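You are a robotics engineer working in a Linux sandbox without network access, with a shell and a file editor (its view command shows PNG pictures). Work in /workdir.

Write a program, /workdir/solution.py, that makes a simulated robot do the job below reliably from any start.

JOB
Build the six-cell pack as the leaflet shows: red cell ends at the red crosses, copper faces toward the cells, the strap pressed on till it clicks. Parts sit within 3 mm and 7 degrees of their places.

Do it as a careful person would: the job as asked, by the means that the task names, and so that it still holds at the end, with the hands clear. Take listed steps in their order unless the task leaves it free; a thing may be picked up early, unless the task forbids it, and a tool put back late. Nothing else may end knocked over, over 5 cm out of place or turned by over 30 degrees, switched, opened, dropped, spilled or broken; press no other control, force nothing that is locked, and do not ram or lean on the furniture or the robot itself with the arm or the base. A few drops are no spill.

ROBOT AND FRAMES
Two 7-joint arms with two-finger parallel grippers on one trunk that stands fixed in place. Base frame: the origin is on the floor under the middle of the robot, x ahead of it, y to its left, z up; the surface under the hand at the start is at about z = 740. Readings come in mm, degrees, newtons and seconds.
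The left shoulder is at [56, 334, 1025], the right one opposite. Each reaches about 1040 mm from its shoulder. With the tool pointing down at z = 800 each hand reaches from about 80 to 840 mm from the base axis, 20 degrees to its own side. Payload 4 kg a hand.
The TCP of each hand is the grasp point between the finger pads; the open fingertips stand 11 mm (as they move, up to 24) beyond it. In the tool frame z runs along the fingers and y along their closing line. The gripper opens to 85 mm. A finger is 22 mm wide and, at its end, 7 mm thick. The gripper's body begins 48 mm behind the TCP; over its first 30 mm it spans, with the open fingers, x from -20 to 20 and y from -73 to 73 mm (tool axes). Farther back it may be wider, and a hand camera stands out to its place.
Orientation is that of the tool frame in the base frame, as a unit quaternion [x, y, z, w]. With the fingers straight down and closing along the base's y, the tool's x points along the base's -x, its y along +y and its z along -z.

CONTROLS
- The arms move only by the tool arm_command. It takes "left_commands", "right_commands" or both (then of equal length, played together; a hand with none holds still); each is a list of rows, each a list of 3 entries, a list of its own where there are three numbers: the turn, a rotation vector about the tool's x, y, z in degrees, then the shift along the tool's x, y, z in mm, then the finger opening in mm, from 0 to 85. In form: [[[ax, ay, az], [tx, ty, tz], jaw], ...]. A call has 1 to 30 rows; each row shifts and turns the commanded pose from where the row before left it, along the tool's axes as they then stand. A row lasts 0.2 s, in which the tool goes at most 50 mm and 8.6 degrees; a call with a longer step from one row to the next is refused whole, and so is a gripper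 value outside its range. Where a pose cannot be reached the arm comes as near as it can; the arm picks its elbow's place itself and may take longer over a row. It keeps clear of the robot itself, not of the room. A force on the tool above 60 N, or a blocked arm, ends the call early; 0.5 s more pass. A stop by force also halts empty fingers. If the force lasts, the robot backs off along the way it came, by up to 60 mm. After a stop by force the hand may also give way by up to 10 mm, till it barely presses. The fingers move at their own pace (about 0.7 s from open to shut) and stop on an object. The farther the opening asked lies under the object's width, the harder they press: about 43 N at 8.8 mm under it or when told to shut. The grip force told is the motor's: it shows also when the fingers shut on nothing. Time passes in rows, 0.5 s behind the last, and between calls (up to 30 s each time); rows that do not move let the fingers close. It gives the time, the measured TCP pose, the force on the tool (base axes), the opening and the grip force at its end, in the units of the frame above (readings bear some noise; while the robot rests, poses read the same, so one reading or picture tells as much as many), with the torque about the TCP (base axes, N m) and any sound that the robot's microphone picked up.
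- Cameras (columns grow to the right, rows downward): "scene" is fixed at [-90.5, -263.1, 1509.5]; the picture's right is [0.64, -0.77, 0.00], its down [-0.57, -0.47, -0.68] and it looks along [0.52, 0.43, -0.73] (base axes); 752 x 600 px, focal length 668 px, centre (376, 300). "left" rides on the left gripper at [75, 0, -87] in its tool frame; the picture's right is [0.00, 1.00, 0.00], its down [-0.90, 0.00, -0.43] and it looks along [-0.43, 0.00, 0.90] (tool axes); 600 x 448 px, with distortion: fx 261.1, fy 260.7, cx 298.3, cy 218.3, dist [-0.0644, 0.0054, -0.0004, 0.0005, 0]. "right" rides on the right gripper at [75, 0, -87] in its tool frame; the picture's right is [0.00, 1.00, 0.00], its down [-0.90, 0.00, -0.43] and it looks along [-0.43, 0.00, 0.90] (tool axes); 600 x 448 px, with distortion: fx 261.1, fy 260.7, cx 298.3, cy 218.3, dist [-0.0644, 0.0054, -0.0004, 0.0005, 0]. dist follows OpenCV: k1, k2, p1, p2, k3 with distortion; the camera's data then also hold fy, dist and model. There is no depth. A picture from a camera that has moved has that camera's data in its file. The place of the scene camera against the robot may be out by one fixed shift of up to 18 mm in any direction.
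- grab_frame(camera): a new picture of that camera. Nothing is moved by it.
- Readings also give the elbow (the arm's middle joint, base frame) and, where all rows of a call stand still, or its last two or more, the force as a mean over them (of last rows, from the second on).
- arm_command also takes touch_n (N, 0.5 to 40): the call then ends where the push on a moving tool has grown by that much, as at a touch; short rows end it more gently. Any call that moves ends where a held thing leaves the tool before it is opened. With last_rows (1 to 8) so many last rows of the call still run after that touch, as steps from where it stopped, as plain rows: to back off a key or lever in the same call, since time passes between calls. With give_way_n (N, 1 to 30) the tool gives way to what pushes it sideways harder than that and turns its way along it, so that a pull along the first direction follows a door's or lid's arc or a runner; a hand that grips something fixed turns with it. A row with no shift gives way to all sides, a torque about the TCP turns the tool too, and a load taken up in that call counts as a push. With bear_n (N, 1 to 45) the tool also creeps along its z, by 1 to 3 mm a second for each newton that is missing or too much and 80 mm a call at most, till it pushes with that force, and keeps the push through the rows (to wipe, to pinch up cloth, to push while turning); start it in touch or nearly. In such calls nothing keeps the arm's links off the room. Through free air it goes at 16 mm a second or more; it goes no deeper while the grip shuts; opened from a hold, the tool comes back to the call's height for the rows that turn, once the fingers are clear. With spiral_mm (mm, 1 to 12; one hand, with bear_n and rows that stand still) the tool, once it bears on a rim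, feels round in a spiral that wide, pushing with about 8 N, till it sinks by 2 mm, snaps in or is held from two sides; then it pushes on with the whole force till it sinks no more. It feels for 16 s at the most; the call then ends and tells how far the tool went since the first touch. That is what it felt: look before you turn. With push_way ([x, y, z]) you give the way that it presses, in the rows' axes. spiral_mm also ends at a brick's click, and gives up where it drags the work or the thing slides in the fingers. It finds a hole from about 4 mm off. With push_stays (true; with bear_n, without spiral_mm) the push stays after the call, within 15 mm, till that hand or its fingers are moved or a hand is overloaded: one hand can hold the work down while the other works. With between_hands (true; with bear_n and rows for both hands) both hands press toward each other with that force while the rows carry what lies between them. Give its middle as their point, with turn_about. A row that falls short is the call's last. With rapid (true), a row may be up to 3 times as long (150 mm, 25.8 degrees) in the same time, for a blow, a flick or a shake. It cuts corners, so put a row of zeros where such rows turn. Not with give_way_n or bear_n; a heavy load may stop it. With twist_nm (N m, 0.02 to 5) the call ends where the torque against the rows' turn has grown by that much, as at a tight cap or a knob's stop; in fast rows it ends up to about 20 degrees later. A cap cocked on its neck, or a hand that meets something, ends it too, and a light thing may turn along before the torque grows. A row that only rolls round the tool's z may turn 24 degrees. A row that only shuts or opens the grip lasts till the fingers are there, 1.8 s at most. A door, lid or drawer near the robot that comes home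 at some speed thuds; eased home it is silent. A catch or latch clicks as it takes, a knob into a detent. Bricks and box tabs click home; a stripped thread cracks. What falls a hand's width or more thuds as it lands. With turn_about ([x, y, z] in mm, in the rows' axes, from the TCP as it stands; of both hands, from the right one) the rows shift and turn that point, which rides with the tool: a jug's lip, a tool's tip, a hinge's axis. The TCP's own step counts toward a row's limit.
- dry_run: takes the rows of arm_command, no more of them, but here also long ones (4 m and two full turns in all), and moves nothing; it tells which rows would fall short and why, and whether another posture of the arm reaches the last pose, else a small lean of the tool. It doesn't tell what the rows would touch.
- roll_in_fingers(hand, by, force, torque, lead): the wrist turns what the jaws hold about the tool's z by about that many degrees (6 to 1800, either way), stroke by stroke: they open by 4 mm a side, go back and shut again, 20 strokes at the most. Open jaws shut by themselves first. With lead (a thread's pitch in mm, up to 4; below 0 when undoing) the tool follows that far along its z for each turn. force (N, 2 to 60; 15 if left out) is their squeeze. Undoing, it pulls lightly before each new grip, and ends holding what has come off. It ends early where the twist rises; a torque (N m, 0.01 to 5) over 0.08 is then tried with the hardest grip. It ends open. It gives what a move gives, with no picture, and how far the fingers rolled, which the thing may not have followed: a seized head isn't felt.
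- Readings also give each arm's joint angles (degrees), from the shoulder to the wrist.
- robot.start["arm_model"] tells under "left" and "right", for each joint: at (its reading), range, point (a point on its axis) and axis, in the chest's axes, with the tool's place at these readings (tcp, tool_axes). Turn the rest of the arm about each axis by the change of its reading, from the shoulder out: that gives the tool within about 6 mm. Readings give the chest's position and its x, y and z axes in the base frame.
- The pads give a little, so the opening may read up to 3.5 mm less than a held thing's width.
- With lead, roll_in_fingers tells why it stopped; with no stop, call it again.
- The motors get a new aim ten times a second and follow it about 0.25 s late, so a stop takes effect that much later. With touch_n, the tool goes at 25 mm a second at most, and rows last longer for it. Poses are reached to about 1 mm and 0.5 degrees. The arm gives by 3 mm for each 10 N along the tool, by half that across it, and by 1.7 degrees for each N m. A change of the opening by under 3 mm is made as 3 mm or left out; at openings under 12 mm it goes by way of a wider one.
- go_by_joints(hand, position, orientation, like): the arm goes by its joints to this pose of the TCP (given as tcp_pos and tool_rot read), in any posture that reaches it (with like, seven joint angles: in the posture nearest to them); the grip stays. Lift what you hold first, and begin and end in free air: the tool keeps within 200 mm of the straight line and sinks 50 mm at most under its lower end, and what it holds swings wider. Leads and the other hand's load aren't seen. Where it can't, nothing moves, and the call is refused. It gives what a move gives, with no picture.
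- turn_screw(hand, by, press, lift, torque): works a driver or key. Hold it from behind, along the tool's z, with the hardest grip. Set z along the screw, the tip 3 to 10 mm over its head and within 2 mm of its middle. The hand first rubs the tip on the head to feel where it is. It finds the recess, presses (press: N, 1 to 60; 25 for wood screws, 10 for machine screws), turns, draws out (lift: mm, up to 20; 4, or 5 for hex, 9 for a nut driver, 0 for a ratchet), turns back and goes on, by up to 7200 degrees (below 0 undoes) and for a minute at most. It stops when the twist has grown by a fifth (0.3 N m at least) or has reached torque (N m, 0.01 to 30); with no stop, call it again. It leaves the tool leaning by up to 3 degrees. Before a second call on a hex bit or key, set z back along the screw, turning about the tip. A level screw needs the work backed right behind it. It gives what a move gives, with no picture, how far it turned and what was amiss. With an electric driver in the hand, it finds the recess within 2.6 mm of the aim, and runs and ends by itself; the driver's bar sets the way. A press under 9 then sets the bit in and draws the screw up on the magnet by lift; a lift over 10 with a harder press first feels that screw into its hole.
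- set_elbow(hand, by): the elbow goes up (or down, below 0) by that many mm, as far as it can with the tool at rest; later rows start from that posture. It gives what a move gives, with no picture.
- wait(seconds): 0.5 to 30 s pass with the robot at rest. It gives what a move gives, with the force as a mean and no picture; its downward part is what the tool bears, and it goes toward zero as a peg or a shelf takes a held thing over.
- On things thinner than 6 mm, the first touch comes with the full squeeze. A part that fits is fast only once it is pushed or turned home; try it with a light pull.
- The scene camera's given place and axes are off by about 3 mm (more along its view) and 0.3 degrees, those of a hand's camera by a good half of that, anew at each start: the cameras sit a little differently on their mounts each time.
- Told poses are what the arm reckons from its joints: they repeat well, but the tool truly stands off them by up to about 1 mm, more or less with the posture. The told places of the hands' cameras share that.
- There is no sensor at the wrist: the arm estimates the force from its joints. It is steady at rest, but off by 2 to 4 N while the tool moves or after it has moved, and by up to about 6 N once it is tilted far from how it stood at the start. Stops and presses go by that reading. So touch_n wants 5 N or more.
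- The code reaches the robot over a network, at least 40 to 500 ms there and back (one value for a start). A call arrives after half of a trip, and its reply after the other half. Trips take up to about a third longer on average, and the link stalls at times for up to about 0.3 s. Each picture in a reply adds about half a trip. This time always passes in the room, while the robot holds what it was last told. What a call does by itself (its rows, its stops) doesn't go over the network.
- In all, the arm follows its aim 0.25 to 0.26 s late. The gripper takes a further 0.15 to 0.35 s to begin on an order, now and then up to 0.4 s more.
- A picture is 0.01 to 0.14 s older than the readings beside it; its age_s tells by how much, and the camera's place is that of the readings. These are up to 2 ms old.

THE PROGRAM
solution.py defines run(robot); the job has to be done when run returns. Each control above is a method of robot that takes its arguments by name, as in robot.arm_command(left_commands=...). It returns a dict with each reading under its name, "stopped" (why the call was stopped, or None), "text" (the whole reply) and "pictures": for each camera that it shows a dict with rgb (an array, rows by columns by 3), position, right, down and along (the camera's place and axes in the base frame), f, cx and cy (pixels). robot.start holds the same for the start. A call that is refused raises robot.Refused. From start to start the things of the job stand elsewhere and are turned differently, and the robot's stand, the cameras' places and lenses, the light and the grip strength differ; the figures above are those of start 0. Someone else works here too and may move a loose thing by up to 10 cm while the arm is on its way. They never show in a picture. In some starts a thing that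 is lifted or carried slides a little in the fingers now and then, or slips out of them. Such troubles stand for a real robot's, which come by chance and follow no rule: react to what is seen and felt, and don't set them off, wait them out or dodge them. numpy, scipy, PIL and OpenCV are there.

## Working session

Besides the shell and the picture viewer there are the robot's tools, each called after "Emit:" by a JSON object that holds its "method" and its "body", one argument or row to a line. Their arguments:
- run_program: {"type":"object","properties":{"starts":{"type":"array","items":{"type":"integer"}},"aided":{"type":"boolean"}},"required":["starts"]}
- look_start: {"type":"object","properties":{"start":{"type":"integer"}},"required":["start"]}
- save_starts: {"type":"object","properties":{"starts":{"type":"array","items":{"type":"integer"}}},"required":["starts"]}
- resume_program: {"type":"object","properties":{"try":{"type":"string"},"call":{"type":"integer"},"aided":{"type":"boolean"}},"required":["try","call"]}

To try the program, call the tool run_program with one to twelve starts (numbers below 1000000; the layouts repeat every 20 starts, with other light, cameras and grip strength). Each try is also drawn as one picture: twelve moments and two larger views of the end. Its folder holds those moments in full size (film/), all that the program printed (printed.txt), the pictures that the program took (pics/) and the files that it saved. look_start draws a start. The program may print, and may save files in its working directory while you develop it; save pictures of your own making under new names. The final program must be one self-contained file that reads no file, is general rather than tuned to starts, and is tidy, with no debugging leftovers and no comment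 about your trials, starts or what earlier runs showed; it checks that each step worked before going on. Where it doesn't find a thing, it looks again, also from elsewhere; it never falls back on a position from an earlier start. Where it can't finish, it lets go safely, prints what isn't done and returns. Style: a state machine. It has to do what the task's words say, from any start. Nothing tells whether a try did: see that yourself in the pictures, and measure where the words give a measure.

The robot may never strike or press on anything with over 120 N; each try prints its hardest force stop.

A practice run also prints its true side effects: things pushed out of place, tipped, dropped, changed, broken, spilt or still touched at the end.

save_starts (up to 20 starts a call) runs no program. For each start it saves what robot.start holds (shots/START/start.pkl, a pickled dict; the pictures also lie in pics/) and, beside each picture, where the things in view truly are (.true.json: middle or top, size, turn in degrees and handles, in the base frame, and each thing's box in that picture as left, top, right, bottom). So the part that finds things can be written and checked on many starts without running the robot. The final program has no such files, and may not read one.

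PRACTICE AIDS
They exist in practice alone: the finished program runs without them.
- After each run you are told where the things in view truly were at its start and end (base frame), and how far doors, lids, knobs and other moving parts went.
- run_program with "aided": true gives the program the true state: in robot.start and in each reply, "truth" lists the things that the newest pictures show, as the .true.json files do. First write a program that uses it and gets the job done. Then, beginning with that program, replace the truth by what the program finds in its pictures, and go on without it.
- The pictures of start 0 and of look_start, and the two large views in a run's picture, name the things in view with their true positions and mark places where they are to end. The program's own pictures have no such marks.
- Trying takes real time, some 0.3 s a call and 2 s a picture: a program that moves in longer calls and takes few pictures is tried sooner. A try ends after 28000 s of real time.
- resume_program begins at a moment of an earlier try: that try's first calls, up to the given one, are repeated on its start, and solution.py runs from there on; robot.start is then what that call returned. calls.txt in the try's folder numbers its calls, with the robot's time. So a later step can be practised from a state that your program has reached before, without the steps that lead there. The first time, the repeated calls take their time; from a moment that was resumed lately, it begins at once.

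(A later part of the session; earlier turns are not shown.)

```bash
cd /workdir; cat src/e_find.py src/f_room.py; bash build.sh; python w/lint.py
```

```text
# ---------------------------------------------------------------- finding parts

GRID = 2.0


def rests(shape):
    """The ways a part can rest: on the table, on a board, on the cells, or on the walls between the bays."""
    supports = [np.eye(4), shift(z=BOARD_HEIGHT), shift(z=FLOOR + 2 * CELL_RADIUS)]
    if shape in CONTACTS:
        on_edge = shift(z=shape.corners[:, 0].max()) @ turn(y=90)
        return [support @ attitude for attitude in (np.eye(4), shift(z=HALF_THICK) @ turn(x=90), on_edge)
                for support in supports]
    if shape is CELL:
        return [support @ shift(z=CELL_RADIUS) for support in supports + [shift(z=WALL_TOP)]]
    return supports if shape is STRAP else supports[:1]


def body_colour(shape):
    return "pack" if shape.name == "cradle" else shape.colour


def best_views(views, point, count):
    """The nearest views that show the point, from places that differ."""
    ring = point + np.c_[np.vstack([circle(14.0, 6), (0, 0)]), np.zeros(7)]
    ranked = sorted((np.linalg.norm(view.eye - point) + 400.0 * (1.0 - shown), index)
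                    for index, view in enumerate(views)
                    for shown in [pick(view.clear, view.project(ring)).mean()] if shown > 0.55)
    chosen = []
    for _, index in ranked:
        if all(np.linalg.norm(views[index].eye - view.eye) > 40.0 for view in chosen):
            chosen.append(views[index])
    return chosen[:count]


def coverage(view, parts):
    covered = np.zeros(view.size[::-1], np.uint8)
    for part in parts:
        covered |= view.silhouette(part.shape.solids, part.pose)
    return covered


def unexplained(view, known):
    """The mask of the pixels that show neither the hand nor one of the known parts."""
    return view.clear * (cv2.dilate(coverage(view, known), np.ones((3, 3), np.uint8)) == 0)


def seeds(shape, valid, area, thorough):
    """Places where all views show the shape's colour a little above the table, over a fitting area."""
    corner = (area[0], area[2])
    size = (int((area[1] - area[0]) / GRID), int((area[3] - area[2]) / GRID))
    coloured = {view: view.mask(body_colour(shape)) * mask for view, mask in valid.items()}
    agreed = np.zeros(size, np.float32)
    for height in (6.0, 13.0, 20.0, 32.0) + (44.0,) * thorough:
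        shown, seen = (sum(view.onto_plane(images[view], TABLE_Z + height, corner, GRID, size) for view in valid)
                       for images in (coloured, valid))
        agreed = np.maximum(agreed, cv2.blur(shown / (seen + 0.25), (3, 3)))
    labels, _ = ndimage.label(agreed > (0.5 if thorough else 0.62))
    thin, middle, long = np.sort(np.ptp(shape.corners, axis=0))
    places = []
    for label, window in enumerate(ndimage.find_objects(labels), 1):
        cells = (np.argwhere(labels[window] == label) + (window[0].start, window[1].start)) * GRID + corner
        if not 0.2 * thin * long < len(cells) * GRID ** 2 < (9.0 if thorough else 2.5) * middle * long:
            continue
        while len(cells) * GRID ** 2 > 0.2 * thin * long:
            places.append(cells[np.linalg.norm(cells - cells.mean(axis=0), axis=1).argmin()])
            cells = cells[np.linalg.norm(cells - places[-1], axis=1) > 1.2 * shape.radius]
    return places


def guesses(shape, views, valid, place):
    """The best pose near the place for each way of resting, by the overlap of the silhouettes."""
    large = shape.radius > 50
    cell = 4.0 if large else GRID
    half, spare = int(1.2 * shape.radius / cell) + 8, int(min(0.9 * shape.radius, 60.0) / cell)
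    z = TABLE_Z + 12.0
    evidence = []
    for view, mask in zip(views, valid):
        signed = (2.0 * view.mask(body_colour(shape)) - 1.0) * mask
        evidence.append(view.onto_plane(signed, z, place - cell * (half + spare), cell, (2 * (half + spare) + 1,) * 2))
    found = []
    for rest in rests(shape):
        symmetric = rest[2, 2] > 0.5
        trials = []
        for yaw in np.arange(0, 180 if symmetric else 360, 6 if large else 18):
            pose = shift(*place, TABLE_Z) @ turn(z=yaw) @ rest
            pose = shift(*(place - carry(pose, shape.centre)[:2])) @ pose
            overlap = 0.0
            for view, signed in zip(views, evidence):
                stamp = np.zeros((2 * half + 1,) * 2, np.uint8)
                for solid in shape.hull:
                    corners = carry(pose, solid.corners) - view.eye
                    shadow = view.eye[:2] + corners[:, :2] * (z - view.eye[2]) / corners[:, 2:]
                    fill_hull(stamp, ((shadow - place) / cell + half)[:, ::-1])
                stamp = 1.7 * stamp - 0.7 * cv2.dilate(stamp, np.ones((5, 5), np.uint8))
                overlap = overlap + cv2.matchTemplate(signed, stamp.astype(np.float32), cv2.TM_CCORR)
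            offset = np.array(np.unravel_index(overlap.argmax(), overlap.shape)) - spare
            trials.append((overlap.max(), shift(*(cell * offset)) @ pose))
        found.append(max(trials, key=lambda trial: trial[0]))
    return [Part(shape, pose) for _, pose in sorted(found, key=lambda trial: -trial[0])]


def filling(part, views, others):
    """The share of the part's silhouettes that does not show bare wood or a wrong colour."""
    shown = seen = 0.0
    points = carry(part.pose, part.shape.core)
    for view in views:
        pixels = view.project(points)
        weights = pick(view.clear, pixels)
        for other in neighbours(part, others):
            weights *= ~other.shape.hides(other.pose, points, view.eye)
        shown += (weights * ramp(pick(view.mask(body_colour(part.shape)), pixels), 0.2, 0.6)).sum()
        seen += weights.sum()
    return shown / max(seen, 1.0)


def in_cradle(part, pack):
    return np.all(np.abs(carry(inverse(pack.pose), part.centre)[:2]) < (40.0, 100.0))


def alternatives(part, others):
    """Poses from which a fit may end differently: a strap farther along, a cell in the cradle propped on one end."""
    if part.shape is STRAP:
        return [part.pose @ shift(x=along) for along in (10, -10)]
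    if part.shape is CELL and any(other.shape is CRADLE and in_cradle(part, other) for other in others):
        return [level_cell(part.pose) @ turn(y=pitch) for pitch in (28, -28)]
    return []


def settle(part, views, others, wobble, slack=LOOSE):
    """Fits the part from its pose and from the alternatives; gives how well the best matches, 0 to 1."""
    others = neighbours(part, others)
    trials = [Part(part.shape, pose) for pose in alternatives(part, others)]
    match = refine(part, views, others, wobble, slack)
    for trial in trials:
        better = refine(trial, views, others, wobble, slack)
        if better > match + 0.02:
            match, part.pose = better, trial.pose
    return match


def refine(part, views, others, wobble, slack):
    """Fits the part, turns it the way its patches tell, and gives how well it then matches, 0 to 1."""
    views = copies(views)
    if part.shape.name in ("cradle", "strap"):
        slack = PROPPED if part.pose[2, 3] > TABLE_Z + RIM else LEVEL
    share, _ = fit(part, views, others, slack, wobble=wobble, reaches=(7, 4))
    if share < 0.2:
        return 0.0
    if sense(part, views, others) < -0.03:
        part.pose = part.pose @ turn(z=180)
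    share, count = fit(part, views, others, slack, wobble=wobble, reaches=(4, 2.5, 2.5))
    if part.shape is CELL:
        part.pose = level_cell(part.pose)
    lowest = carry(part.pose, part.shape.corners)[:, 2].min() - TABLE_Z
    match = share * filling(part, views, others) * ramp(count, 10, 40) * ramp(lowest, -10.0, -5.0)
    if part.lying and abs(lowest) < 3.5:
        part.pose = shift(z=-lowest) @ part.pose
    return match


def level_cell(pose):
    """The cell's pose, rolled so that its z axis points up."""
    return pose @ turn(x=-math.degrees(math.atan2(pose[2, 1], pose[2, 2])))


def area_around(place, depth, width):
    return place[0] - depth, place[0] + depth, place[1] - width, place[1] + width


def find(shape, views, known, bench, area, thorough):
    """Parts of this shape that the views show besides the known ones, each with its match; best first."""
    beneath = [CRADLE] + [CELL] * (shape is not CELL) if thorough else []       # what the part may lie on
    valid = {view: unexplained(view, [part for part in known if part.shape not in beneath]) for view in views}
    found = []
    for place in itertools.filterfalse(bench.on_leaflet, seeds(shape, valid, area, thorough)):
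        near = best_views(views, np.r_[place, TABLE_Z + 12.0], 5)
        fresh = [part for _, part in found]
        if len(near) < 2 or any(np.linalg.norm(part.centre[:2] - place) < 10.0 for part in fresh):
            continue
        masks = [valid[view] * unexplained(view, fresh) for view in near[:3]]
        match, best = 0.0, None
        for part in guesses(shape, near[:3], masks, place)[:5 if thorough else 3]:
            if match < 0.85 and filling(part, near, known + fresh) > 0.6:
                match, best = max((match, best), (settle(part, near, known + fresh, SHAKY), part), key=lambda t: t[0])
        if match > 0.3 and not any(overlaps(best, other) for other in known + fresh):
            found.append((match, best))
    return sorted(found, key=lambda trial: -trial[0])


def overlaps(part, other):
    points = carry(inverse(other.pose) @ part.pose, part.shape.core)
    return np.mean(np.min([solid.distance(points) for solid in other.shape.solids], axis=0) < 0.0) > 0.25


# ---------------------------------------------------------------- what stands on the bench

class Bench:
    """Maps of the table: the leaflets, the boards, and how high the other kits' things may be."""

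    AREA, CELL = (100.0, 940.0, -720.0, 720.0), 3.0
    LEVELS = np.r_[2.0:62.0:4.0, 62.0:134.0:6.0]
    LEAFLET_WIDTH = 420.0
    LEAFLET = ((-2.0, 0.0), (125.0, 270.0), (195.0, 0.0))      # its section: depth behind the foot, height

    def __init__(self, views):
        self.corner = np.array(self.AREA[::2])
        self.size = tuple(int((high - low) / self.CELL) for low, high in (self.AREA[:2], self.AREA[2:]))
        self.places = self.corner + self.CELL * np.moveaxis(np.indices(self.size), 0, -1)
        self.free = np.zeros((len(self.LEVELS),) + self.size, bool)
        self.brown, self.wood = np.zeros((2,) + self.size, np.float32)
        self.leaflets = self.find_leaflets(views)
        self.slopes = np.zeros(self.size, np.float32)
        for foot, length in self.leaflets:
            depth, along, _ = np.moveaxis(carry(inverse(foot), np.dstack([self.places, self.slopes])), -1, 0)
            height = np.interp(depth, *zip(*self.LEAFLET)) * (along > -self.CELL) * (along < length + self.CELL)
            self.slopes = np.maximum(self.slopes, height.astype(np.float32))

    def lay(self, view, image, height=0.0):
        return view.onto_plane(image, TABLE_Z + height, self.corner, self.CELL, self.size)

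    def cells(self, points):
        index = np.round((points[..., :2] - self.corner) / self.CELL).astype(int)
        return tuple(np.moveaxis(np.clip(index, 0, np.array(self.size) - 1), -1, 0))

    def on_leaflet(self, place):
        return self.slopes[self.cells(place)] > 0

    def find_leaflets(self, views):
        """Each leaflet's foot: a frame at its right end with y along it, and its length."""
        seen = sum(self.lay(view, view.clear) for view in views) + 0.1
        paper, wood = (sum(self.lay(view, view.clear * view.mask(name)) for view in views) / seen
                       for name in ("paper", "wood"))
        bare = np.minimum(wood, 1.0 - paper)

        def ahead(image, depth):
            rows = int(depth / self.CELL) // 2
            return ndimage.uniform_filter1d(image, 2 * rows + 1, axis=0, origin=-rows)

        sheet = ((paper > 0.6) & (ahead(paper, 12.0) > 0.6) & (ahead(paper, 130.0) > 0.4)
                 & (ahead(bare, 130.0) < 0.17) & (self.places[..., 0] > 400.0))
        columns = np.flatnonzero(sheet.any(axis=0))
        points = self.places[sheet.argmax(axis=0)[columns], columns] - (self.CELL, 0.0)
        leaflets = []
        while len(points) > 30:
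            runs = []
            for a, b in zip(points[::3], points[20::3]):
                slope = np.clip((b[0] - a[0]) / (b[1] - a[1]), -0.5, 0.5)
                on_line = points[np.abs(points[:, 0] - a[0] - slope * (points[:, 1] - a[1])) < 4.0]
                runs += np.split(on_line, np.flatnonzero(np.diff(on_line[:, 1]) > 36.0) + 1)
            run = max(runs, key=len)
            if len(run) < 25:
                break
            slope, offset = np.polyfit(run[:, 1], run[:, 0], 1)
            ends = [run[0, 1], run[-1, 1]]
            for end, step in ((0, -self.CELL), (1, self.CELL)):
                while ends[1] - ends[0] < self.LEAFLET_WIDTH and bare[self.cells(
                        np.array([offset + slope * ends[end] + 20.0, ends[end]]))] < 0.3:
                    ends[end] += step
            foot = shift(offset + slope * ends[0], ends[0], TABLE_Z) @ turn(z=-math.degrees(math.atan(slope)))
            leaflets.append((foot, (ends[1] - ends[0]) * math.hypot(1.0, slope)))
            points = points[(points[:, 1] < ends[0] - 12.0) | (points[:, 1] > ends[1] + 12.0)]
        return leaflets

    def learn(self, view, known):
        """Space holds no strange thing where the view sees wood or a known thing through it."""
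        covered = coverage(view, known)
        for foot, length in self.leaflets:
            sheet = Solid([(depth, y, height) for depth, height in self.LEAFLET for y in (-4.0, length + 4.0)])
            covered |= view.silhouette([sheet], foot)
        covered = cv2.dilate(covered, DISC) > 0
        bright = view.tints[0]
        wood = (view.mask("wood") > 0.5) | (view.rgb[..., 1] > 240) & (view.tints[2] > 0.06)
        even = wood & (bright > 0.7 * cv2.morphologyEx(bright, cv2.MORPH_CLOSE, np.ones((11, 11), np.uint8)))
        low, high = (cv2.erode(255 * ((mask | covered) * view.clear).astype(np.uint8), np.ones((size, size), np.uint8))
                     for mask, size in ((wood, 3), (even, 5)))
        for free, height in zip(self.free, self.LEVELS):
            if TABLE_Z + height < view.eye[2] - 50.0:
                free |= self.lay(view, low if height < 16.0 else high, height) > 250
        bare = cv2.erode(view.clear * (wood & ~covered), np.ones((5, 5), np.uint8))
        self.wood += self.lay(view, bare, BOARD_HEIGHT)
        self.brown += self.lay(view, bare * view.mask("brown"), BOARD_HEIGHT)

    def boards(self):
        brown = cv2.GaussianBlur(self.brown, (0, 0), 1.3) > 0.45 * cv2.GaussianBlur(self.wood, (0, 0), 1.3) + 0.02
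        return cv2.morphologyEx(brown.astype(np.uint8), cv2.MORPH_OPEN, np.ones((5, 5), np.uint8)) > 0

    def off_table(self):
        labels, _ = ndimage.label(~self.free[0])
        return np.isin(labels, labels[0][labels[0] > 0])

    def heights(self):
        """The height of the leaflets and of strange things: of what is not free and stands on the table."""
        heights = self.slopes
        on_table = ~ndimage.binary_dilation(self.off_table(), iterations=6)
        standing = on_table
        for free, height in zip(self.free, self.LEVELS):
            standing = ~free & (on_table if height < 24.0 else ndimage.binary_dilation(standing))
            heights = np.maximum(heights, (height + 3.0) * standing)
        return heights.astype(np.float32)


class Terrain:
    """Tells how much room there is between some points and what stands on the bench."""

    MARGINS = (0.0, 3.0, 6.0, 12.0, 21.0)

    def __init__(self, bench, parts):
        self.bench = bench
        self.ground = BOARD_HEIGHT * bench.boards()
        self.things = bench.heights()
        for part in parts:
            for solid in part.shape.solids:
                corners = carry(part.pose, solid.corners)
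                footprint = np.zeros(bench.size, np.uint8)
                fill_hull(footprint, ((corners[:, :2] - bench.corner) / bench.CELL)[:, ::-1])
                self.things = np.maximum(self.things, footprint * np.float32(corners[:, 2].max() - TABLE_Z))
        layers = []
        for margin in self.MARGINS:
            disc = cv2.getStructuringElement(cv2.MORPH_ELLIPSE, (2 * round(margin / bench.CELL) + 1,) * 2)
            layers.append(TABLE_Z + cv2.dilate(np.where(self.things > 0, self.things + 0.7 * margin, -50.0), disc))
        self.layers = np.dstack(layers)

    def room(self, points):
        """The widest margin that the points keep; below 0, how deep they stick in something."""
        depths = (self.layers[self.bench.cells(points)] - points[:, 2:]).max(axis=0)
        return -depths[0] if depths[0] > 0 else self.MARGINS[np.sum(depths <= 0) - 1]

    def above_ground(self, points):
        return (points[:, 2] - TABLE_Z - self.ground[self.bench.cells(points)]).min()

    def free_spots(self, radius):
        """Some places on the near part of the table with so much bare wood around them."""
        bare = (self.things == 0) & (self.ground == 0) & ~self.bench.off_table()
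        x, y = np.moveaxis(self.bench.places, -1, 0)
        space = ndimage.distance_transform_edt(bare) * self.bench.CELL * (x > 250) * (x < 520) * (np.abs(y) < 330)
        merit = np.where(space > min(radius, space.max() - 3.0), np.minimum(space, radius + 45.0) + 0.03 * x, 0.0)
        spots = []
        while merit.any() and len(spots) < 5:
            spots.append(self.bench.places[np.unravel_index(merit.argmax(), merit.shape)])
            merit[np.linalg.norm(self.bench.places - spots[-1], axis=-1) < 90.0] = 0.0
        return spots


undefined {}
attr? {}
unused []
long [] lines 2092
```

Emit:
{"method": "run_program", "body": {
  "starts": [200,201,202,203,204,205,206,207],
  "aided": false
}}

```text
start 200: the program ran to its end; ended at 1125 s after 723 calls; force stops 0; side effects: none; picture: runs/041_start200/film.png
truly, at the start (base frame, mm): green cell middle [420.0, 109.0, 759.0], turned -90.0 degrees; green cell middle [420.0, 63.0, 759.0], turned -90.0 degrees; green cell middle [420.0, 17.0, 759.0], turned -90.0 degrees; green cell middle [419.0, -29.0, 759.0], turned -90.0 degrees; green cell middle [419.0, -75.0, 759.0], turned -90.0 degrees; green cell middle [419.0, -118.0, 759.0], turned -90.0 degrees; cell link middle [292.0, 211.0, 758.0], turned -134.0 degrees; cell link middle [504.0, 136.0, 745.0], turned 37.0 degrees; cell link middle [280.0, 93.0, 758.0], turned 68.0 degrees; cell link middle [649.0, 251.0, 758.0], turned 158.0 degrees; cell link middle [267.0, -73.0, 758.0], turned 144.0 degrees; red terminal middle [274.0, -199.0, 759.0], turned 94.0 degrees; black terminal middle [235.0, 105.0, 759.0], turned 70.0 degrees; cell strap middle [340.0, 0.0, 749.0], turned -81.0 degrees; short red damper stay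 middle [550.0, 347.0, 767.0], turned -90.0 degrees; tall blue damper stay middle [550.0, 291.0, 774.0], turned -90.0 degrees
truly, at the end (base frame, mm): green cell middle [517.0, 27.0, 756.0], turned -90.0 degrees; green cell middle [517.0, 55.0, 756.0], turned 90.0 degrees; green cell middle [517.0, 1.0, 756.0], turned 89.0 degrees; green cell middle [517.0, -26.0, 756.0], turned -90.0 degrees; green cell middle [517.0, -54.0, 756.0], turned 90.0 degrees; green cell middle [517.0, -79.0, 756.0], turned -90.0 degrees; cell link middle [545.0, -66.0, 763.0], turned 90.0 degrees; cell link middle [489.0, -40.0, 763.0], turned -90.0 degrees; cell link middle [489.0, 14.0, 763.0], turned -90.0 degrees; cell link middle [545.0, -13.0, 763.0], turned 90.0 degrees; cell link middle [545.0, 41.0, 763.0], turned 91.0 degrees; red terminal middle [489.0, 54.0, 764.0], turned -89.0 degrees; black terminal middle [490.0, -80.0, 764.0], turned -89.0 degrees; cell strap middle [517.0, -13.0, 778.0], turned -90.0 degrees; white lamp lens middle [428.0, -546.0, 746.0], turned -90.0 degrees; buggy frame middle [480.0, 583.0, 761.0], turned -90.0 degrees
1 of 14: cell seated
2 of 14: cell seated
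3 of 14: cell seated
4 of 14: cell seated
5 of 14: cell seated
6 of 14: cell seated
7 of 14: link seated
8 of 14: link seated
9 of 14: link seated
10 of 14: link seated
11 of 14: link seated
12 of 14: black terminal seated
aim: the part left the fingers
13 of 14: red terminal seated
14 of 14: strap seated
the pack is built

start 201: the program ran to its end; ended at 903 s after 590 calls; force stops 0; side effects: none; picture: runs/041_start201/film.png
truly, at the start (base frame, mm): green cell middle [384.0, 116.0, 759.0], turned -90.0 degrees; green cell middle [384.0, 70.0, 759.0], turned -90.0 degrees; green cell middle [384.0, 24.0, 759.0], turned -90.0 degrees; green cell middle [384.0, -22.0, 759.0], turned -90.0 degrees; green cell middle [383.0, -68.0, 759.0], turned -90.0 degrees; green cell middle [383.0, -111.0, 759.0], turned -90.0 degrees; cell link middle [334.0, 221.0, 758.0], turned -66.0 degrees; cell link middle [295.0, 148.0, 758.0], turned -148.0 degrees; cell link middle [508.0, 214.0, 766.0], turned 47.0 degrees; cell link middle [495.0, 158.0, 766.0], turned 171.0 degrees; cell link middle [341.0, -231.0, 758.0], turned -50.0 degrees; red terminal middle [505.0, -242.0, 759.0], turned 4.0 degrees; black terminal middle [584.0, -102.0, 759.0], turned -20.0 degrees; cell strap middle [325.0, -10.0, 749.0], turned -90.0 degrees; terminal board middle [462.0, -205.0, 746.0], turned -90.0 degrees; aerial tube middle [486.0, 289.0, 797.0], turned -90.0 degrees
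truly, at the end (base frame, mm): green cell middle [517.0, 2.0, 756.0], turned 91.0 degrees; green cell middle [517.0, 55.0, 756.0], turned 91.0 degrees; green cell middle [517.0, 29.0, 756.0], turned -89.0 degrees; green cell middle [518.0, -25.0, 756.0], turned -90.0 degrees; green cell middle [518.0, -51.0, 756.0], turned 91.0 degrees; green cell middle [518.0, -78.0, 756.0], turned -89.0 degrees; cell link middle [489.0, 15.0, 763.0], turned -89.0 degrees; cell link middle [546.0, -64.0, 763.0], turned 91.0 degrees; cell link middle [544.0, 43.0, 763.0], turned 91.0 degrees; cell link middle [545.0, -11.0, 763.0], turned 91.0 degrees; cell link middle [490.0, -38.0, 763.0], turned -90.0 degrees; red terminal middle [489.0, 55.0, 764.0], turned -89.0 degrees; black terminal middle [491.0, -79.0, 764.0], turned -89.0 degrees; cell strap middle [517.0, -11.0, 778.0], turned -89.0 degrees; white lamp lens middle [428.0, -546.0, 746.0], turned -90.0 degrees; white lamp lens middle [358.0, -551.0, 746.0], turned -90.0 degrees
1 of 14: cell seated
2 of 14: cell seated
3 of 14: cell seated
4 of 14: cell seated
5 of 14: cell seated
6 of 14: cell seated
7 of 14: link seated
8 of 14: link seated
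9 of 14: link seated
10 of 14: link seated
11 of 14: link seated
12 of 14: black terminal seated
13 of 14: red terminal seated
14 of 14: strap seated
the pack is built

start 202: the program ran to its end; ended at 1007 s after 634 calls; force stops 0; side effects: none; picture: runs/041_start202/film.png
truly, at the start (base frame, mm): green cell middle [401.0, 92.0, 759.0], turned -92.0 degrees; green cell middle [399.0, 46.0, 759.0], turned -92.0 degrees; green cell middle [398.0, 0.0, 759.0], turned -92.0 degrees; green cell middle [396.0, -45.0, 759.0], turned -92.0 degrees; green cell middle [395.0, -91.0, 759.0], turned -92.0 degrees; green cell middle [393.0, -134.0, 759.0], turned -92.0 degrees; cell link middle [293.0, 175.0, 758.0], turned -9.0 degrees; cell link middle [479.0, 135.0, 758.0], turned -175.0 degrees; cell link middle [369.0, 208.0, 758.0], turned -82.0 degrees; cell link middle [569.0, 123.0, 745.0], turned -145.0 degrees; cell link middle [488.0, -277.0, 758.0], turned -33.0 degrees; red terminal middle [575.0, -38.0, 759.0], turned 31.0 degrees; black terminal middle [251.0, -6.0, 759.0], turned -38.0 degrees; cell strap middle [326.0, -22.0, 749.0], turned 94.0 degrees; aerial tube middle [486.0, 289.0, 797.0], turned -90.0 degrees; tall blue damper stay middle [550.0, 291.0, 774.0], turned -90.0 degrees
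truly, at the end (base frame, mm): green cell middle [515.0, 57.0, 756.0], turned 91.0 degrees; green cell middle [515.0, 30.0, 756.0], turned -89.0 degrees; green cell middle [515.0, 4.0, 756.0], turned 92.0 degrees; green cell middle [516.0, -23.0, 756.0], turned -88.0 degrees; green cell middle [516.0, -50.0, 756.0], turned 91.0 degrees; green cell middle [517.0, -76.0, 756.0], turned -89.0 degrees; cell link middle [544.0, -63.0, 763.0], turned 92.0 degrees; cell link middle [543.0, 44.0, 763.0], turned 91.0 degrees; cell link middle [487.0, 17.0, 763.0], turned -89.0 degrees; cell link middle [489.0, -37.0, 763.0], turned -89.0 degrees; cell link middle [544.0, -9.0, 763.0], turned 91.0 degrees; red terminal middle [487.0, 56.0, 764.0], turned -89.0 degrees; black terminal middle [489.0, -77.0, 764.0], turned -89.0 degrees; cell strap middle [516.0, -10.0, 778.0], turned 91.0 degrees; white lamp lens middle [428.0, -546.0, 746.0], turned -90.0 degrees; buggy frame middle [480.0, 583.0, 761.0], turned -90.0 degrees
1 of 14: cell seated
2 of 14: cell seated
3 of 14: cell seated
4 of 14: cell seated
5 of 14: cell seated
6 of 14: cell seated
7 of 14: link seated
8 of 14: link seated
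9 of 14: link seated
10 of 14: link seated
11 of 14: link seated
12 of 14: black terminal seated
13 of 14: red terminal seated
14 of 14: strap seated
the pack is built

start 203: the program ran to its end; ended at 979 s after 639 calls; force stops 0; side effects: none; picture: runs/041_start203/film.png
truly, at the start (base frame, mm): green cell middle [421.0, -7.0, 759.0], turned -88.0 degrees; green cell middle [423.0, -53.0, 759.0], turned -88.0 degrees; green cell middle [424.0, -99.0, 759.0], turned -88.0 degrees; green cell middle [426.0, -145.0, 759.0], turned -88.0 degrees; green cell middle [427.0, -191.0, 759.0], turned -88.0 degrees; green cell middle [428.0, -233.0, 759.0], turned -88.0 degrees; cell link middle [377.0, 121.0, 766.0], turned -78.0 degrees; cell link middle [469.0, 43.0, 758.0], turned -178.0 degrees; cell link middle [483.0, 91.0, 766.0], turned -92.0 degrees; cell link middle [590.0, 77.0, 745.0], turned -101.0 degrees; cell link middle [601.0, -203.0, 758.0], turned 117.0 degrees; red terminal middle [305.0, 49.0, 759.0], turned -157.0 degrees; black terminal middle [351.0, -18.0, 759.0], turned 65.0 degrees; cell strap middle [290.0, -117.0, 749.0], turned 90.0 degrees; aerial tube middle [486.0, 189.0, 797.0], turned -90.0 degrees; tall blue damper stay middle [550.0, 191.0, 774.0], turned -90.0 degrees
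truly, at the end (base frame, mm): green cell middle [517.0, -126.0, 756.0], turned -90.0 degrees; green cell middle [517.0, -46.0, 756.0], turned 89.0 degrees; green cell middle [517.0, -73.0, 756.0], turned -90.0 degrees; green cell middle [517.0, -99.0, 756.0], turned 90.0 degrees; green cell middle [517.0, -153.0, 756.0], turned 91.0 degrees; green cell middle [517.0, -180.0, 756.0], turned -90.0 degrees; cell link middle [545.0, -113.0, 763.0], turned 90.0 degrees; cell link middle [544.0, -166.0, 763.0], turned 90.0 degrees; cell link middle [544.0, -59.0, 763.0], turned 90.0 degrees; cell link middle [489.0, -140.0, 763.0], turned -90.0 degrees; cell link middle [489.0, -87.0, 763.0], turned -90.0 degrees; red terminal middle [489.0, -46.0, 764.0], turned -90.0 degrees; black terminal middle [489.0, -180.0, 764.0], turned -90.0 degrees; cell strap middle [517.0, -113.0, 778.0], turned -90.0 degrees; yellow lamp lens middle [428.0, -574.0, 746.0], turned -90.0 degrees; yellow lamp lens middle [358.0, -579.0, 746.0], turned -90.0 degrees
1 of 14: cell seated
2 of 14: cell seated
3 of 14: cell seated
4 of 14: cell seated
5 of 14: cell seated
6 of 14: cell seated
7 of 14: link seated
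8 of 14: link seated
9 of 14: link seated
10 of 14: link seated
11 of 14: link seated
12 of 14: black terminal seated
13 of 14: red terminal seated
14 of 14: strap seated
the pack is built

start 204: the program ran to its end; ended at 1363 s after 736 calls; force stops 0; side effects: none; picture: runs/041_start204/film.png
truly, at the start (base frame, mm): green cell middle [412.0, 156.0, 759.0], turned -91.0 degrees; green cell middle [411.0, 110.0, 759.0], turned -91.0 degrees; green cell middle [411.0, 64.0, 759.0], turned -91.0 degrees; green cell middle [410.0, 18.0, 759.0], turned -91.0 degrees; green cell middle [409.0, -28.0, 759.0], turned -91.0 degrees; green cell middle [408.0, -70.0, 759.0], turned -91.0 degrees; cell link middle [327.0, 264.0, 766.0], turned -144.0 degrees; cell link middle [424.0, 272.0, 766.0], turned 176.0 degrees; cell link middle [488.0, 167.0, 758.0], turned 175.0 degrees; cell link middle [555.0, 244.0, 758.0], turned -20.0 degrees; cell link middle [519.0, -239.0, 758.0], turned 165.0 degrees; red terminal middle [374.0, -236.0, 759.0], turned 45.0 degrees; black terminal middle [282.0, -137.0, 759.0], turned 175.0 degrees; cell strap middle [290.0, 30.0, 749.0], turned -102.0 degrees; terminal board middle [462.0, -155.0, 746.0], turned -90.0 degrees; tall blue damper stay middle [550.0, 341.0, 774.0], turned -90.0 degrees
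truly, at the end (base frame, mm): green cell middle [521.0, -32.0, 756.0], turned -91.0 degrees; green cell middle [523.0, 101.0, 756.0], turned 89.0 degrees; green cell middle [522.0, 75.0, 756.0], turned -91.0 degrees; green cell middle [522.0, 48.0, 756.0], turned 89.0 degrees; green cell middle [522.0, 21.0, 756.0], turned -91.0 degrees; green cell middle [522.0, -6.0, 756.0], turned 89.0 degrees; cell link middle [494.0, 8.0, 763.0], turned -91.0 degrees; cell link middle [494.0, 62.0, 763.0], turned -91.0 degrees; cell link middle [549.0, -20.0, 763.0], turned 89.0 degrees; cell link middle [550.0, 88.0, 763.0], turned 89.0 degrees; cell link middle [550.0, 34.0, 763.0], turned 89.0 degrees; red terminal middle [495.0, 102.0, 764.0], turned -90.0 degrees; black terminal middle [493.0, -32.0, 764.0], turned -91.0 degrees; cell strap middle [522.0, 34.0, 778.0], turned 89.0 degrees; white lamp lens middle [428.0, -496.0, 746.0], turned -90.0 degrees; white lamp lens middle [358.0, -501.0, 746.0], turned -90.0 degrees
grasp: the part left the fingers
1 of 14: cell seated
2 of 14: cell seated
3 of 14: cell seated
4 of 14: cell seated
5 of 14: cell seated
6 of 14: cell seated
7 of 14: link seated
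8 of 14: link seated
9 of 14: link seated
10 of 14: link seated
11 of 14: link seated
12 of 14: black terminal seated
13 of 14: red terminal seated
aim: the part left the fingers
a strap is not where it was
14 of 14: strap seated
the pack is built

start 205: the program ran to its end; ended at 923 s after 621 calls; force stops 0; side effects: none; picture: runs/041_start205/film.png
truly, at the start (base frame, mm): green cell middle [528.0, 216.0, 759.0], turned -92.0 degrees; green cell middle [526.0, 170.0, 759.0], turned -92.0 degrees; green cell middle [525.0, 124.0, 759.0], turned -92.0 degrees; green cell middle [524.0, 78.0, 759.0], turned -92.0 degrees; green cell middle [523.0, 32.0, 759.0], turned -92.0 degrees; green cell middle [521.0, -10.0, 759.0], turned -92.0 degrees; cell link middle [359.0, 218.0, 758.0], turned -71.0 degrees; cell link middle [461.0, 277.0, 762.0], turned 175.0 degrees; cell link middle [660.0, 226.0, 758.0], turned 175.0 degrees; cell link middle [431.0, 175.0, 758.0], turned 115.0 degrees; cell link middle [528.0, -109.0, 766.0], turned 147.0 degrees; red terminal middle [653.0, -79.0, 759.0], turned -33.0 degrees; black terminal middle [675.0, 74.0, 759.0], turned 90.0 degrees; cell strap middle [381.0, 28.0, 749.0], turned 78.0 degrees; terminal board middle [502.0, -117.0, 746.0], turned -123.0 degrees; reflector middle [528.0, -230.0, 746.0], turned -90.0 degrees
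truly, at the end (base frame, mm): green cell middle [620.0, 20.0, 756.0], turned -89.0 degrees; green cell middle [617.0, 154.0, 756.0], turned 91.0 degrees; green cell middle [617.0, 127.0, 756.0], turned -89.0 degrees; green cell middle [618.0, 100.0, 756.0], turned 91.0 degrees; green cell middle [619.0, 74.0, 756.0], turned -89.0 degrees; green cell middle [619.0, 47.0, 756.0], turned 91.0 degrees; cell link middle [590.0, 113.0, 763.0], turned -88.0 degrees; cell link middle [591.0, 60.0, 763.0], turned -89.0 degrees; cell link middle [646.0, 88.0, 763.0], turned 91.0 degrees; cell link middle [645.0, 141.0, 763.0], turned 91.0 degrees; cell link middle [647.0, 34.0, 763.0], turned 91.0 degrees; red terminal middle [589.0, 154.0, 764.0], turned -89.0 degrees; black terminal middle [592.0, 20.0, 764.0], turned -89.0 degrees; cell strap middle [618.0, 87.0, 778.0], turned 91.0 degrees; pack strap middle [438.0, 603.0, 749.0], turned -90.0 degrees; steering servo middle [418.0, 463.0, 762.0], turned -90.0 degrees
1 of 14: cell seated
2 of 14: cell seated
3 of 14: cell seated
4 of 14: cell seated
5 of 14: cell seated
6 of 14: cell seated
aim: the part left the fingers
7 of 14: link seated
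8 of 14: link seated
9 of 14: link seated
10 of 14: link seated
11 of 14: link seated
12 of 14: black terminal seated
13 of 14: red terminal seated
14 of 14: strap seated
the pack is built

start 206: the program ran to its end; ended at 919 s after 651 calls; force stops 0; side effects: none; picture: runs/041_start206/film.png
truly, at the start (base frame, mm): green cell middle [529.0, 151.0, 759.0], turned -91.0 degrees; green cell middle [528.0, 105.0, 759.0], turned -91.0 degrees; green cell middle [528.0, 59.0, 759.0], turned -91.0 degrees; green cell middle [527.0, 13.0, 759.0], turned -91.0 degrees; green cell middle [527.0, -33.0, 759.0], turned -91.0 degrees; green cell middle [526.0, -76.0, 759.0], turned -91.0 degrees; cell link middle [446.0, 182.0, 758.0], turned 119.0 degrees; cell link middle [401.0, 68.0, 758.0], turned 72.0 degrees; cell link middle [358.0, 198.0, 758.0], turned -73.0 degrees; cell link middle [588.0, 213.0, 747.0], turned 129.0 degrees; cell link middle [391.0, -45.0, 758.0], turned 66.0 degrees; red terminal middle [669.0, -226.0, 759.0], turned -126.0 degrees; black terminal middle [656.0, -197.0, 745.0], turned -57.0 degrees; cell strap middle [460.0, 31.0, 749.0], turned -96.0 degrees; body post middle [538.0, 339.0, 778.0], turned -90.0 degrees; body post middle [538.0, 399.0, 778.0], turned -90.0 degrees
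truly, at the end (base frame, mm): green cell middle [618.0, 108.0, 756.0], turned 90.0 degrees; green cell middle [618.0, -26.0, 756.0], turned -89.0 degrees; green cell middle [617.0, 81.0, 756.0], turned -90.0 degrees; green cell middle [617.0, 53.0, 756.0], turned 90.0 degrees; green cell middle [617.0, 27.0, 756.0], turned -90.0 degrees; green cell middle [617.0, 0.0, 756.0], turned 90.0 degrees; cell link middle [645.0, 40.0, 763.0], turned 90.0 degrees; cell link middle [645.0, -13.0, 763.0], turned 90.0 degrees; cell link middle [590.0, 67.0, 763.0], turned -90.0 degrees; cell link middle [590.0, 13.0, 763.0], turned -90.0 degrees; cell link middle [645.0, 94.0, 763.0], turned 90.0 degrees; red terminal middle [590.0, 107.0, 764.0], turned -90.0 degrees; black terminal middle [590.0, -27.0, 764.0], turned -90.0 degrees; cell strap middle [617.0, 40.0, 778.0], turned -90.0 degrees; white lamp lens middle [458.0, -501.0, 746.0], turned -90.0 degrees; white lamp lens middle [528.0, -496.0, 746.0], turned -90.0 degrees
1 of 14: cell seated
2 of 14: cell seated
3 of 14: cell seated
4 of 14: cell seated
5 of 14: cell seated
6 of 14: cell seated
7 of 14: link seated
8 of 14: link seated
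9 of 14: link seated
10 of 14: link seated
11 of 14: link seated
12 of 14: black terminal seated
13 of 14: red terminal seated
14 of 14: strap seated
the pack is built

start 207: the program ran to its end; ended at 1164 s after 708 calls; force stops 0; side effects: none; picture: runs/041_start207/film.png
truly, at the start (base frame, mm): green cell middle [454.0, 141.0, 759.0], turned -84.0 degrees; green cell middle [459.0, 96.0, 759.0], turned -84.0 degrees; green cell middle [464.0, 50.0, 759.0], turned -84.0 degrees; green cell middle [468.0, 4.0, 759.0], turned -84.0 degrees; green cell middle [473.0, -42.0, 759.0], turned -84.0 degrees; green cell middle [477.0, -84.0, 759.0], turned -84.0 degrees; cell link middle [454.0, 180.0, 750.0], turned -2.0 degrees; cell link middle [377.0, 118.0, 758.0], turned -5.0 degrees; cell link middle [505.0, 272.0, 763.0], turned -103.0 degrees; cell link middle [412.0, 251.0, 766.0], turned -122.0 degrees; cell link middle [592.0, -224.0, 745.0], turned -173.0 degrees; red terminal middle [603.0, -277.0, 759.0], turned -142.0 degrees; black terminal middle [462.0, -231.0, 759.0], turned 171.0 degrees; cell strap middle [333.0, -92.0, 749.0], turned 83.0 degrees; terminal board middle [532.0, -161.0, 746.0], turned -88.0 degrees; body post middle [488.0, 339.0, 778.0], turned -90.0 degrees
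truly, at the end (base frame, mm): green cell middle [565.0, -28.0, 756.0], turned -90.0 degrees; green cell middle [565.0, 106.0, 756.0], turned 90.0 degrees; green cell middle [565.0, 79.0, 756.0], turned -90.0 degrees; green cell middle [565.0, 53.0, 756.0], turned 90.0 degrees; green cell middle [565.0, 26.0, 756.0], turned -90.0 degrees; green cell middle [565.0, -1.0, 756.0], turned 90.0 degrees; cell link middle [538.0, 65.0, 763.0], turned -90.0 degrees; cell link middle [593.0, 39.0, 763.0], turned 90.0 degrees; cell link middle [593.0, -15.0, 763.0], turned 90.0 degrees; cell link middle [593.0, 92.0, 763.0], turned 90.0 degrees; cell link middle [537.0, 12.0, 763.0], turned -90.0 degrees; red terminal middle [537.0, 106.0, 764.0], turned -90.0 degrees; black terminal middle [537.0, -28.0, 764.0], turned -90.0 degrees; cell strap middle [565.0, 39.0, 778.0], turned 90.0 degrees; pack strap middle [388.0, 553.0, 749.0], turned -90.0 degrees; white lamp lens middle [408.0, -501.0, 746.0], turned -90.0 degrees
1 of 14: cell seated
2 of 14: cell seated
3 of 14: cell seated
4 of 14: cell seated
5 of 14: cell seated
6 of 14: cell seated
7 of 14: link seated
8 of 14: link seated
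9 of 14: link seated
10 of 14: link seated
aim: the part left the fingers
11 of 14: link seated
12 of 14: black terminal seated
13 of 14: red terminal seated
14 of 14: strap seated
the pack is built
```

```bash
cd /workdir; cp solution.py w/solution_run041.py; cp -r src w/src_run041; cat w/lg.sh; cat w/t29.py; cat w/t31.py; cat w/rv.py; cat w/x7.py; cat w/dev.py
```

```text
# lg.sh rundir
sed 's/  */ /g; s/\[ /[/g; s/STATE //' /workdir/runs/$1/log.txt
from rv import *
import sys
class R:
    Refused=Exception
def job(run,n):
    r=R(); r.start=pickle.load(open('/workdir/shots/%s/start.pkl'%run.split('start')[1],'rb'))
    j=Job(r); vs=[lv(run,k) for k in range(1,n+1)]
    last={v.d['hand']:v.d['corr'] for v in vs}
    for v in vs: v.camera.correction=last[v.d['hand']]
    j.bench=Bench(vs[:14]); first=next(v for v in vs if v.d['state']=='examine')
    for v in vs[:14]: j.bench.learn(v,first.loose+[Part(CRADLE,first.d['pack'])])
    for v in vs[14:]:
        if v.d['state']=='examine': j.bench.learn(v,v.loose+[Part(CRADLE,v.d['pack'])]+[Part(s.shape,v.d['pack']@s.pose) for s in v.filled])
    v=vs[-1]; j.pack=Part(CRADLE,v.d['pack']); j.filled=v.filled; j.loose=v.loose
    j.active=next(a for a in j.arms if a.name==v.d['hand'])
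    return j,vs
if __name__=='__main__':
    j,vs=job(sys.argv[1],int(sys.argv[2])); v=vs[-1]
    part=min(j.loose,key=lambda p:np.linalg.norm(p.centre-v.part.centre))
    print(settle(part,vs[-2:],[o for o in j.known if o is not part],STEADY),part.centre,carry(part.pose,part.shape.corners)[:,2].min())
    part.pose=shift(z=TABLE_Z-carry(part.pose,part.shape.corners)[:,2].min())@part.pose
    P=Planner(j,part)
    G=grips(part.shape)
    for (a,g),h in sorted(P.picks.items(),key=lambda kv:kv[1].cost)[:14]:
        print(a.name,G.index(g),'w',g.width,'cost %.0f'%h.cost,'raised %.1f'%(h.tool-part.pose@g.tool)[2,3],h.opening,h.tool[:3,3].round(),'room',P.terrain.room(carry(h.tool,hand_points(h.opening))))
    m=P.by_stops(next(s for s in j.empty if s.shape is part.shape),j.pack); print('best',m.arm.name,G.index(m.grip),m.cost)
from rv import *
import sys
ims=[]
for a in sys.argv[1:]:
    run,ns=a.split(':')
    for n in ns.split(','):
        v=lv(run,int(n)); c=(v.part.centre if v.part is not None else v.pack.centre)
        ims.append(draw(v,[],c,63,3))
mont(ims,4)
"""python w/rv.py run n1 n2 ... : overlays of logged views"""
import sys, pickle, glob
sys.path.insert(0,'/workdir/w')
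from S import *
import S
SH={s.name:s for s in (CELL,STRAP,LINK,RED_TERMINAL,BLACK_TERMINAL)}
def rundir(r):
    return '/workdir/runs/'+r if isinstance(r,str) and '_' in r else sorted(glob.glob('/workdir/runs/%03d_*'%int(r)))[0]
_cams={}
def lv(run,n):
    d=pickle.load(open('%s/v%03d.pkl'%(rundir(run),n),'rb'))
    pic=dict(d['pic']); pic['rgb']=cv2.imdecode(pic['rgb'],1)
    cam=Camera(); cam.correction=d['corr']; cam.casts=list(d['casts']); cam.lever=d.get('lever')
    v=View(cam,pic,d['pose'],d['w']); v.d=d; v.raw=pic['rgb']; v.n=n
    v.filled=[SEATS[i] for i in d['filled']]
    v.pack=Part(cradle_shape(v.filled),d['pack']) if d['pack'] is not None else None
    v.loose=[Part(SH[n],p) for n,p in d['loose']]
    v.part=Part(SH[d['part'][0]],d['part'][1]) if d['part'] else None
    v.held=Part(v.part.shape,v.tool@d['in_hand']) if v.part and d['in_hand'] is not None and d['state'] in('insert','set_down','aim') else None
    return v
def draw(v,parts,centre=None,r=110,sc=3,reach=2.5,others=None):
    img=np.clip(v.rgb*170/v.level,0,255).astype(np.uint8)[...,::-1]
    c=v.project(np.array([centre]))[0] if centre is not None else np.array(v.size)/2
    x0,y0=(c-r).astype(int)
    M=np.array([[sc,0,-x0*sc+(sc-1)/2],[0,sc,-y0*sc+(sc-1)/2]],float)
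    out=cv2.warpAffine(img,M,(2*r*sc,2*r*sc),flags=cv2.INTER_CUBIC)
    T=lambda p:tuple(int(round(x)) for x in M@np.r_[p,1])
    for p in parts:
        pts,nr,px,found,_=measure_edges(v,p,[o for o in (others if others is not None else parts) if o is not p],reach)
        e=v.project(carry(p.pose,pts))
        for a,b,f in zip(e,px,found):
            if f: cv2.line(out,T(a),T(b),(255,255,0),1)
            cv2.circle(out,T(a),1,(0,255,0) if f else (255,0,255),-1)
    cv2.putText(out,'%d %s'%(v.n,v.d['state']),(5,20),0,0.6,(255,255,255),2)
    return out
def mont(ims,cols=3,name='/workdir/m.png'):
    while len(ims)%cols: ims.append(np.zeros_like(ims[0]))
    cv2.imwrite(name,np.vstack([np.hstack(ims[i:i+cols]) for i in range(0,len(ims),cols)]))
def main():
    ims=[]
    args=[a for a in sys.argv[2:] if not a.startswith('-')]
    full='-f' in sys.argv
    for n in map(int,args):
        v=lv(sys.argv[1],n)
        parts=[p for p in (v.pack,v.held or v.part) if p] if '-r' not in sys.argv else []
        cen=(v.held or v.part or v.pack).centre if not full else None
        ims.append(draw(v,parts,cen,*((250,1) if full else (84,3))))
    mont(ims,min(3,len(ims)))
def wire(v,lines,centre,rx,ry,sc,gain=1.0):
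    img=np.clip(255*(np.maximum(v.rgb,0)*gain/v.level*0.7)**0.7,0,255).astype(np.uint8)[...,::-1]
    c=v.project(np.array([centre]))[0]; x0,y0=(c-(rx,ry)).astype(int)
    M=np.array([[sc,0,-x0*sc],[0,sc,-y0*sc]],float)
    out=cv2.warpAffine(img,M,(2*rx*sc,2*ry*sc),flags=cv2.INTER_CUBIC)
    for pts,col in lines:
        for p in v.project(pts):
            cv2.circle(out,tuple(np.round(M@np.r_[p,1]).astype(int)),1,col,-1)
    return out
def seg(pose,a,b,d=2.0):
    a,b=np.array(a,float),np.array(b,float); return carry(pose,np.linspace(a,b,2+int(np.linalg.norm(b-a)/d)))
if __name__=='__main__': main()

_aim = Job.aim
_rng = [None]; _drops = [0]
def _aim2(self):
    if _rng[0] is None:
        _rng[0] = np.random.default_rng(int(abs(self.robot.start['left_tcp_pos'][0] * 10 + self.robot.start['right_tcp_pos'][1] * 7)) + SEED)
        self._when = set(_rng[0].choice(14, 3, replace=False).tolist()); _dbg('drops at', self._when)
    k = len(self.filled)
    if k in self._when and self.move.sweeps == 0:
        self._when.discard(k); r = _rng[0]; move, arm, part = self.move, self.move.arm, self.move.part
        self._state = 'aim'; _dbg('STATE aim (drop)')
        hover = shift(z={CELL: 34.0, STRAP: 22.0}.get(part.shape, 42.0) + r.uniform(0, 8)) @ move.target @ inverse(self.in_hand)
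        for _ in range(20):
            off = (r.uniform(-25, 25), r.uniform(-35, 35), 0); yaw = r.uniform(-25, 25)
            pose = shift(*(hover[:3, 3] + off)) @ turn(z=yaw) @ shift(*-hover[:3, 3]) @ hover
            if arm.reaches(pose): break
        self.go(arm, pose)
        w = arm.held_width; arm.set_jaw(min(85, w + 8)); arm.wait(1.0); arm.set_jaw(0.0); arm.held_width = w
        _dbg('  DROPPED', part.shape.name, np.round(off), round(yaw)); print('injected drop:', part.shape.name)
        arm.wait()
    return _aim(self)
_aim2.__name__ = 'aim'
Job.aim = _aim2
SEED = 0


# ================= development logging (not part of the final file)
import pickle, time, os, traceback
np.set_printoptions(suppress=True, precision=2, linewidth=170)
_Q = [0]; _S = [0]; _J = [None]; _N = [0]; _T0 = time.process_time()
def _log(*a):
    j = _J[0]
    print('[%6.1f c%.0f]' % (j.readings.get('clock', 0) if j else 0, time.process_time() - _T0), *a, flush=True)
_flog = open('log.txt', 'w')
def _dbg(*a):
    j = _J[0]
    print('[%6.1f]' % (j.readings.get('clock', 0) if j else 0), *a, file=_flog, flush=True)
def _look(self):
    self.wait()
    reply = self.robot.grab_frame(camera=self.name); picture = reply["pictures"][self.name]
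    j = _J[0]; _N[0] += 1
    pic = dict(picture); pic['rgb'] = cv2.imencode('.png', picture['rgb'])[1]
    pickle.dump(dict(pic=pic, pose=self.pose, w=self.width, hand=self.name, corr=self.camera.correction, lever=self.camera.lever, casts=list(self.camera.casts), state=j._state,
                     pack=j.pack.pose if j.pack else None, filled=[SEATS.index(s) for s in j.filled], loose=[(p.shape.name, p.pose) for p in j.loose],
                     in_hand=j.in_hand, truth=reply.get('truth'), part=(j.move.part.shape.name, j.move.part.pose) if j.move else None), open('v%03d.pkl' % _N[0], 'wb'))
    _dbg('  view', _N[0], self.name, self.pose[:3, 3].round(), 'yaw %.0f' % (heading(self.pose[:3, 1]) - 90), 'q %.0f %.0f %.0f' % tuple(np.array(self.reading('joint angles'))[[0, 1, 6]]))
    if reply.get('truth') and j._state not in ('survey',):
        T = [t for t in reply['truth'] if t['name'] == 'cell cradle']
        if j.move:
            c = (self.pose @ j.in_hand @ shift(*j.move.part.shape.centre))[:3, 3] if self.held_width else j.move.part.centre
            T += sorted([t for t in reply['truth'] if t['name'].endswith(j.move.part.shape.name)], key=lambda t: np.linalg.norm(np.array(t['centre']) - c))[:1]
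        _dbg('    truth', *['%s %d %d %d y%d t%d;' % (t['name'][-6:], *t['centre'], t['yaw'], t.get('tilt', 0)) for t in T])
    return View(self.camera, picture, self.pose, self.width)
Arm.look = _look
def _wrap_state(name):
    f = getattr(Job, name)
    def g(self):
        self._state = name; _dbg('STATE', name)
        try:
            r = f(self)
        except Trouble as t:
            _dbg('  TROUBLE', name, t); raise
        m = self.move
        if name == 'choose' and m:
            _dbg('  move', m.part.shape.name, m.part.centre, 'tilt %.0f' % angle_between(m.part.pose[:3, 2], [0, 0, 1]), m.arm.name, 'grip', grips(m.part.shape).index(m.grip),
                 'cost %.0f' % m.cost, 'seat %d' % SEATS.index(m.seat) if m.seat else 'STOP %s up %.1f' % (m.target[:3, 3], m.target[2, 2]))
        if name == 'locate':
            _dbg('  loose', [(p.shape.name[:3], p.centre.round().astype(int).tolist()) for p in self.loose], 'pack', twist_of(self.pack.pose))
        if name == 'calibrate':
            _dbg('  cam', [twist_of(a.camera.correction) for a in self.arms])
        return r
    g.__name__ = name
    setattr(Job, name, g)
for _n in ('survey find_cradle locate calibrate choose examine search grasp set_down aim insert turn_round put_back follow_cradle press release verify recover finish inspect').split():
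    if hasattr(Job, _n): _wrap_state(_n)
_fit = fit
def fit(part, views, *a, **k):
    p0 = part.pose.copy(); c0 = part.centre
    r = _fit(part, views, *a, **k); _fits.append(r); _L[0] = np.r_[part.centre - c0, rotation_vector(part.pose @ inverse(p0))].round(1)
    if _J[0]._state not in ('locate', 'find_cradle') and not _Q[0]:
        _dbg('    fit', part.shape.name, len(views), '%.2f %d' % r, 'at', part.centre.round(1), 'd', (part.centre - c0).round(1), rotation_vector(part.pose @ inverse(p0)).round(1))
    return r
_find = find
def find(shape, *a, **k):
    _Q[0] += 1; r = _find(shape, *a, **k); _Q[0] -= 1
    _dbg('    find', shape.name, [('%.2f' % m, p.centre.round().astype(int).tolist()) for m, p in r])
    return r
_sense = sense
def sense(part, views, *a):
    r = _sense(part, views, *a)
    _S[0] = r
    if _J[0]._state not in ('locate', 'find_cradle') and not _Q[0]: _dbg('    sense %.2f' % r)
    return r
_settle = settle
def settle(part, views, *a):
    c0, p0 = part.centre, part.pose
    _Q[0] += 1; r = _settle(part, views, *a); _Q[0] -= 1
    if not _Q[0]: _dbg('    settle', part.shape.name, '%.2f sense %.2f' % (r, _S[0]), 'at', part.centre.round(1), 'd', (part.centre - c0).round(1), rotation_vector(part.pose @ inverse(p0)).round(1), 'tilt %.1f' % angle_between(part.pose[:3, 2], [0, 0, 1]))
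    return r
_mh = Job.measure_held
_fits = []
def _mh2(self, view):
    p0 = self.in_hand; _fits.clear()
    _Q[0] += 1; r = _mh(self, view); _Q[0] -= 1
    c = self.move.part.shape.centre
    _dbg('    held', self.move.part.shape.name, r, 'first %.2f %d' % _fits[0], 'best %.2f of %d' % (max(_fits)[0], len(_fits)), 'at', self.move.part.centre.round(1), 'dtool', (carry(self.in_hand, c) - carry(p0, c)).round(1), rotation_vector(self.in_hand @ inverse(p0)).round(1))
    return r
Job.measure_held = _mh2
_sits = Job.sits
def _sits2(self, seat, views):
    _fits.clear(); _fits.append((0, 0)); _S[0] = 9; _F[0] = 9
    _Q[0] += 1; r = _sits(self, seat, views); _Q[0] -= 1
    _dbg('    sits', SEATS.index(seat), r, '%.2f %d' % _fits[-1], 'fill %.2f sense %.2f' % (_F[0], _S[0]), 'off', _L[0])
    return r
Job.sits = _sits2
_F = [0]; _L = [0]; _filling = filling
def filling(*a):
    _F[0] = _filling(*a); return _F[0]
_feel = Arm.feel_to
def _feel_to(self, goal, step=2.0):
    r = _feel(self, goal, step)
    _dbg('    feel off', (self.pose[:3, 3] - goal[:3, 3]).round(1), 'Fz %.0f' % self.reading('force')[2], 'w %.1f' % self.width)
    return r
Arm.feel_to = _feel_to
_note = Arm.note
def _note2(self, reply):
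    heard = [l for l in reply['text'].split('\n') if 'heard' in l]
    if reply['stopped'] or heard: _dbg('    stopped:', 'touch' if 'as was asked' in str(reply['stopped']) else str(reply['stopped'])[:150], heard, 'w', reply[self.name + '_gripper_width'], 'F', reply[self.name + '_force'])
    return _note(self, reply)
Arm.note = _note2
_route = Job.route
def _route2(self, arm, goal):
    r = _route(self, arm, goal)
    if r[1] < 12: _dbg('    route room', r[1], arm.name, arm.pose[:3, 3], goal[:3, 3])
    return r
Job.route = _route2
_print = print
def run(robot):
    j = Job(robot); _J[0] = j; j._state = ''
    j.MOST_TROUBLES, j.MOST_STEPS = 14, 330
    try:
        j.run()
    except Exception:
        traceback.print_exc(file=_flog); print(traceback.format_exc()[-700:])
    _log('end', 'pictures', _N[0], 'troubles', j.troubles, 'steps', j.steps)
```

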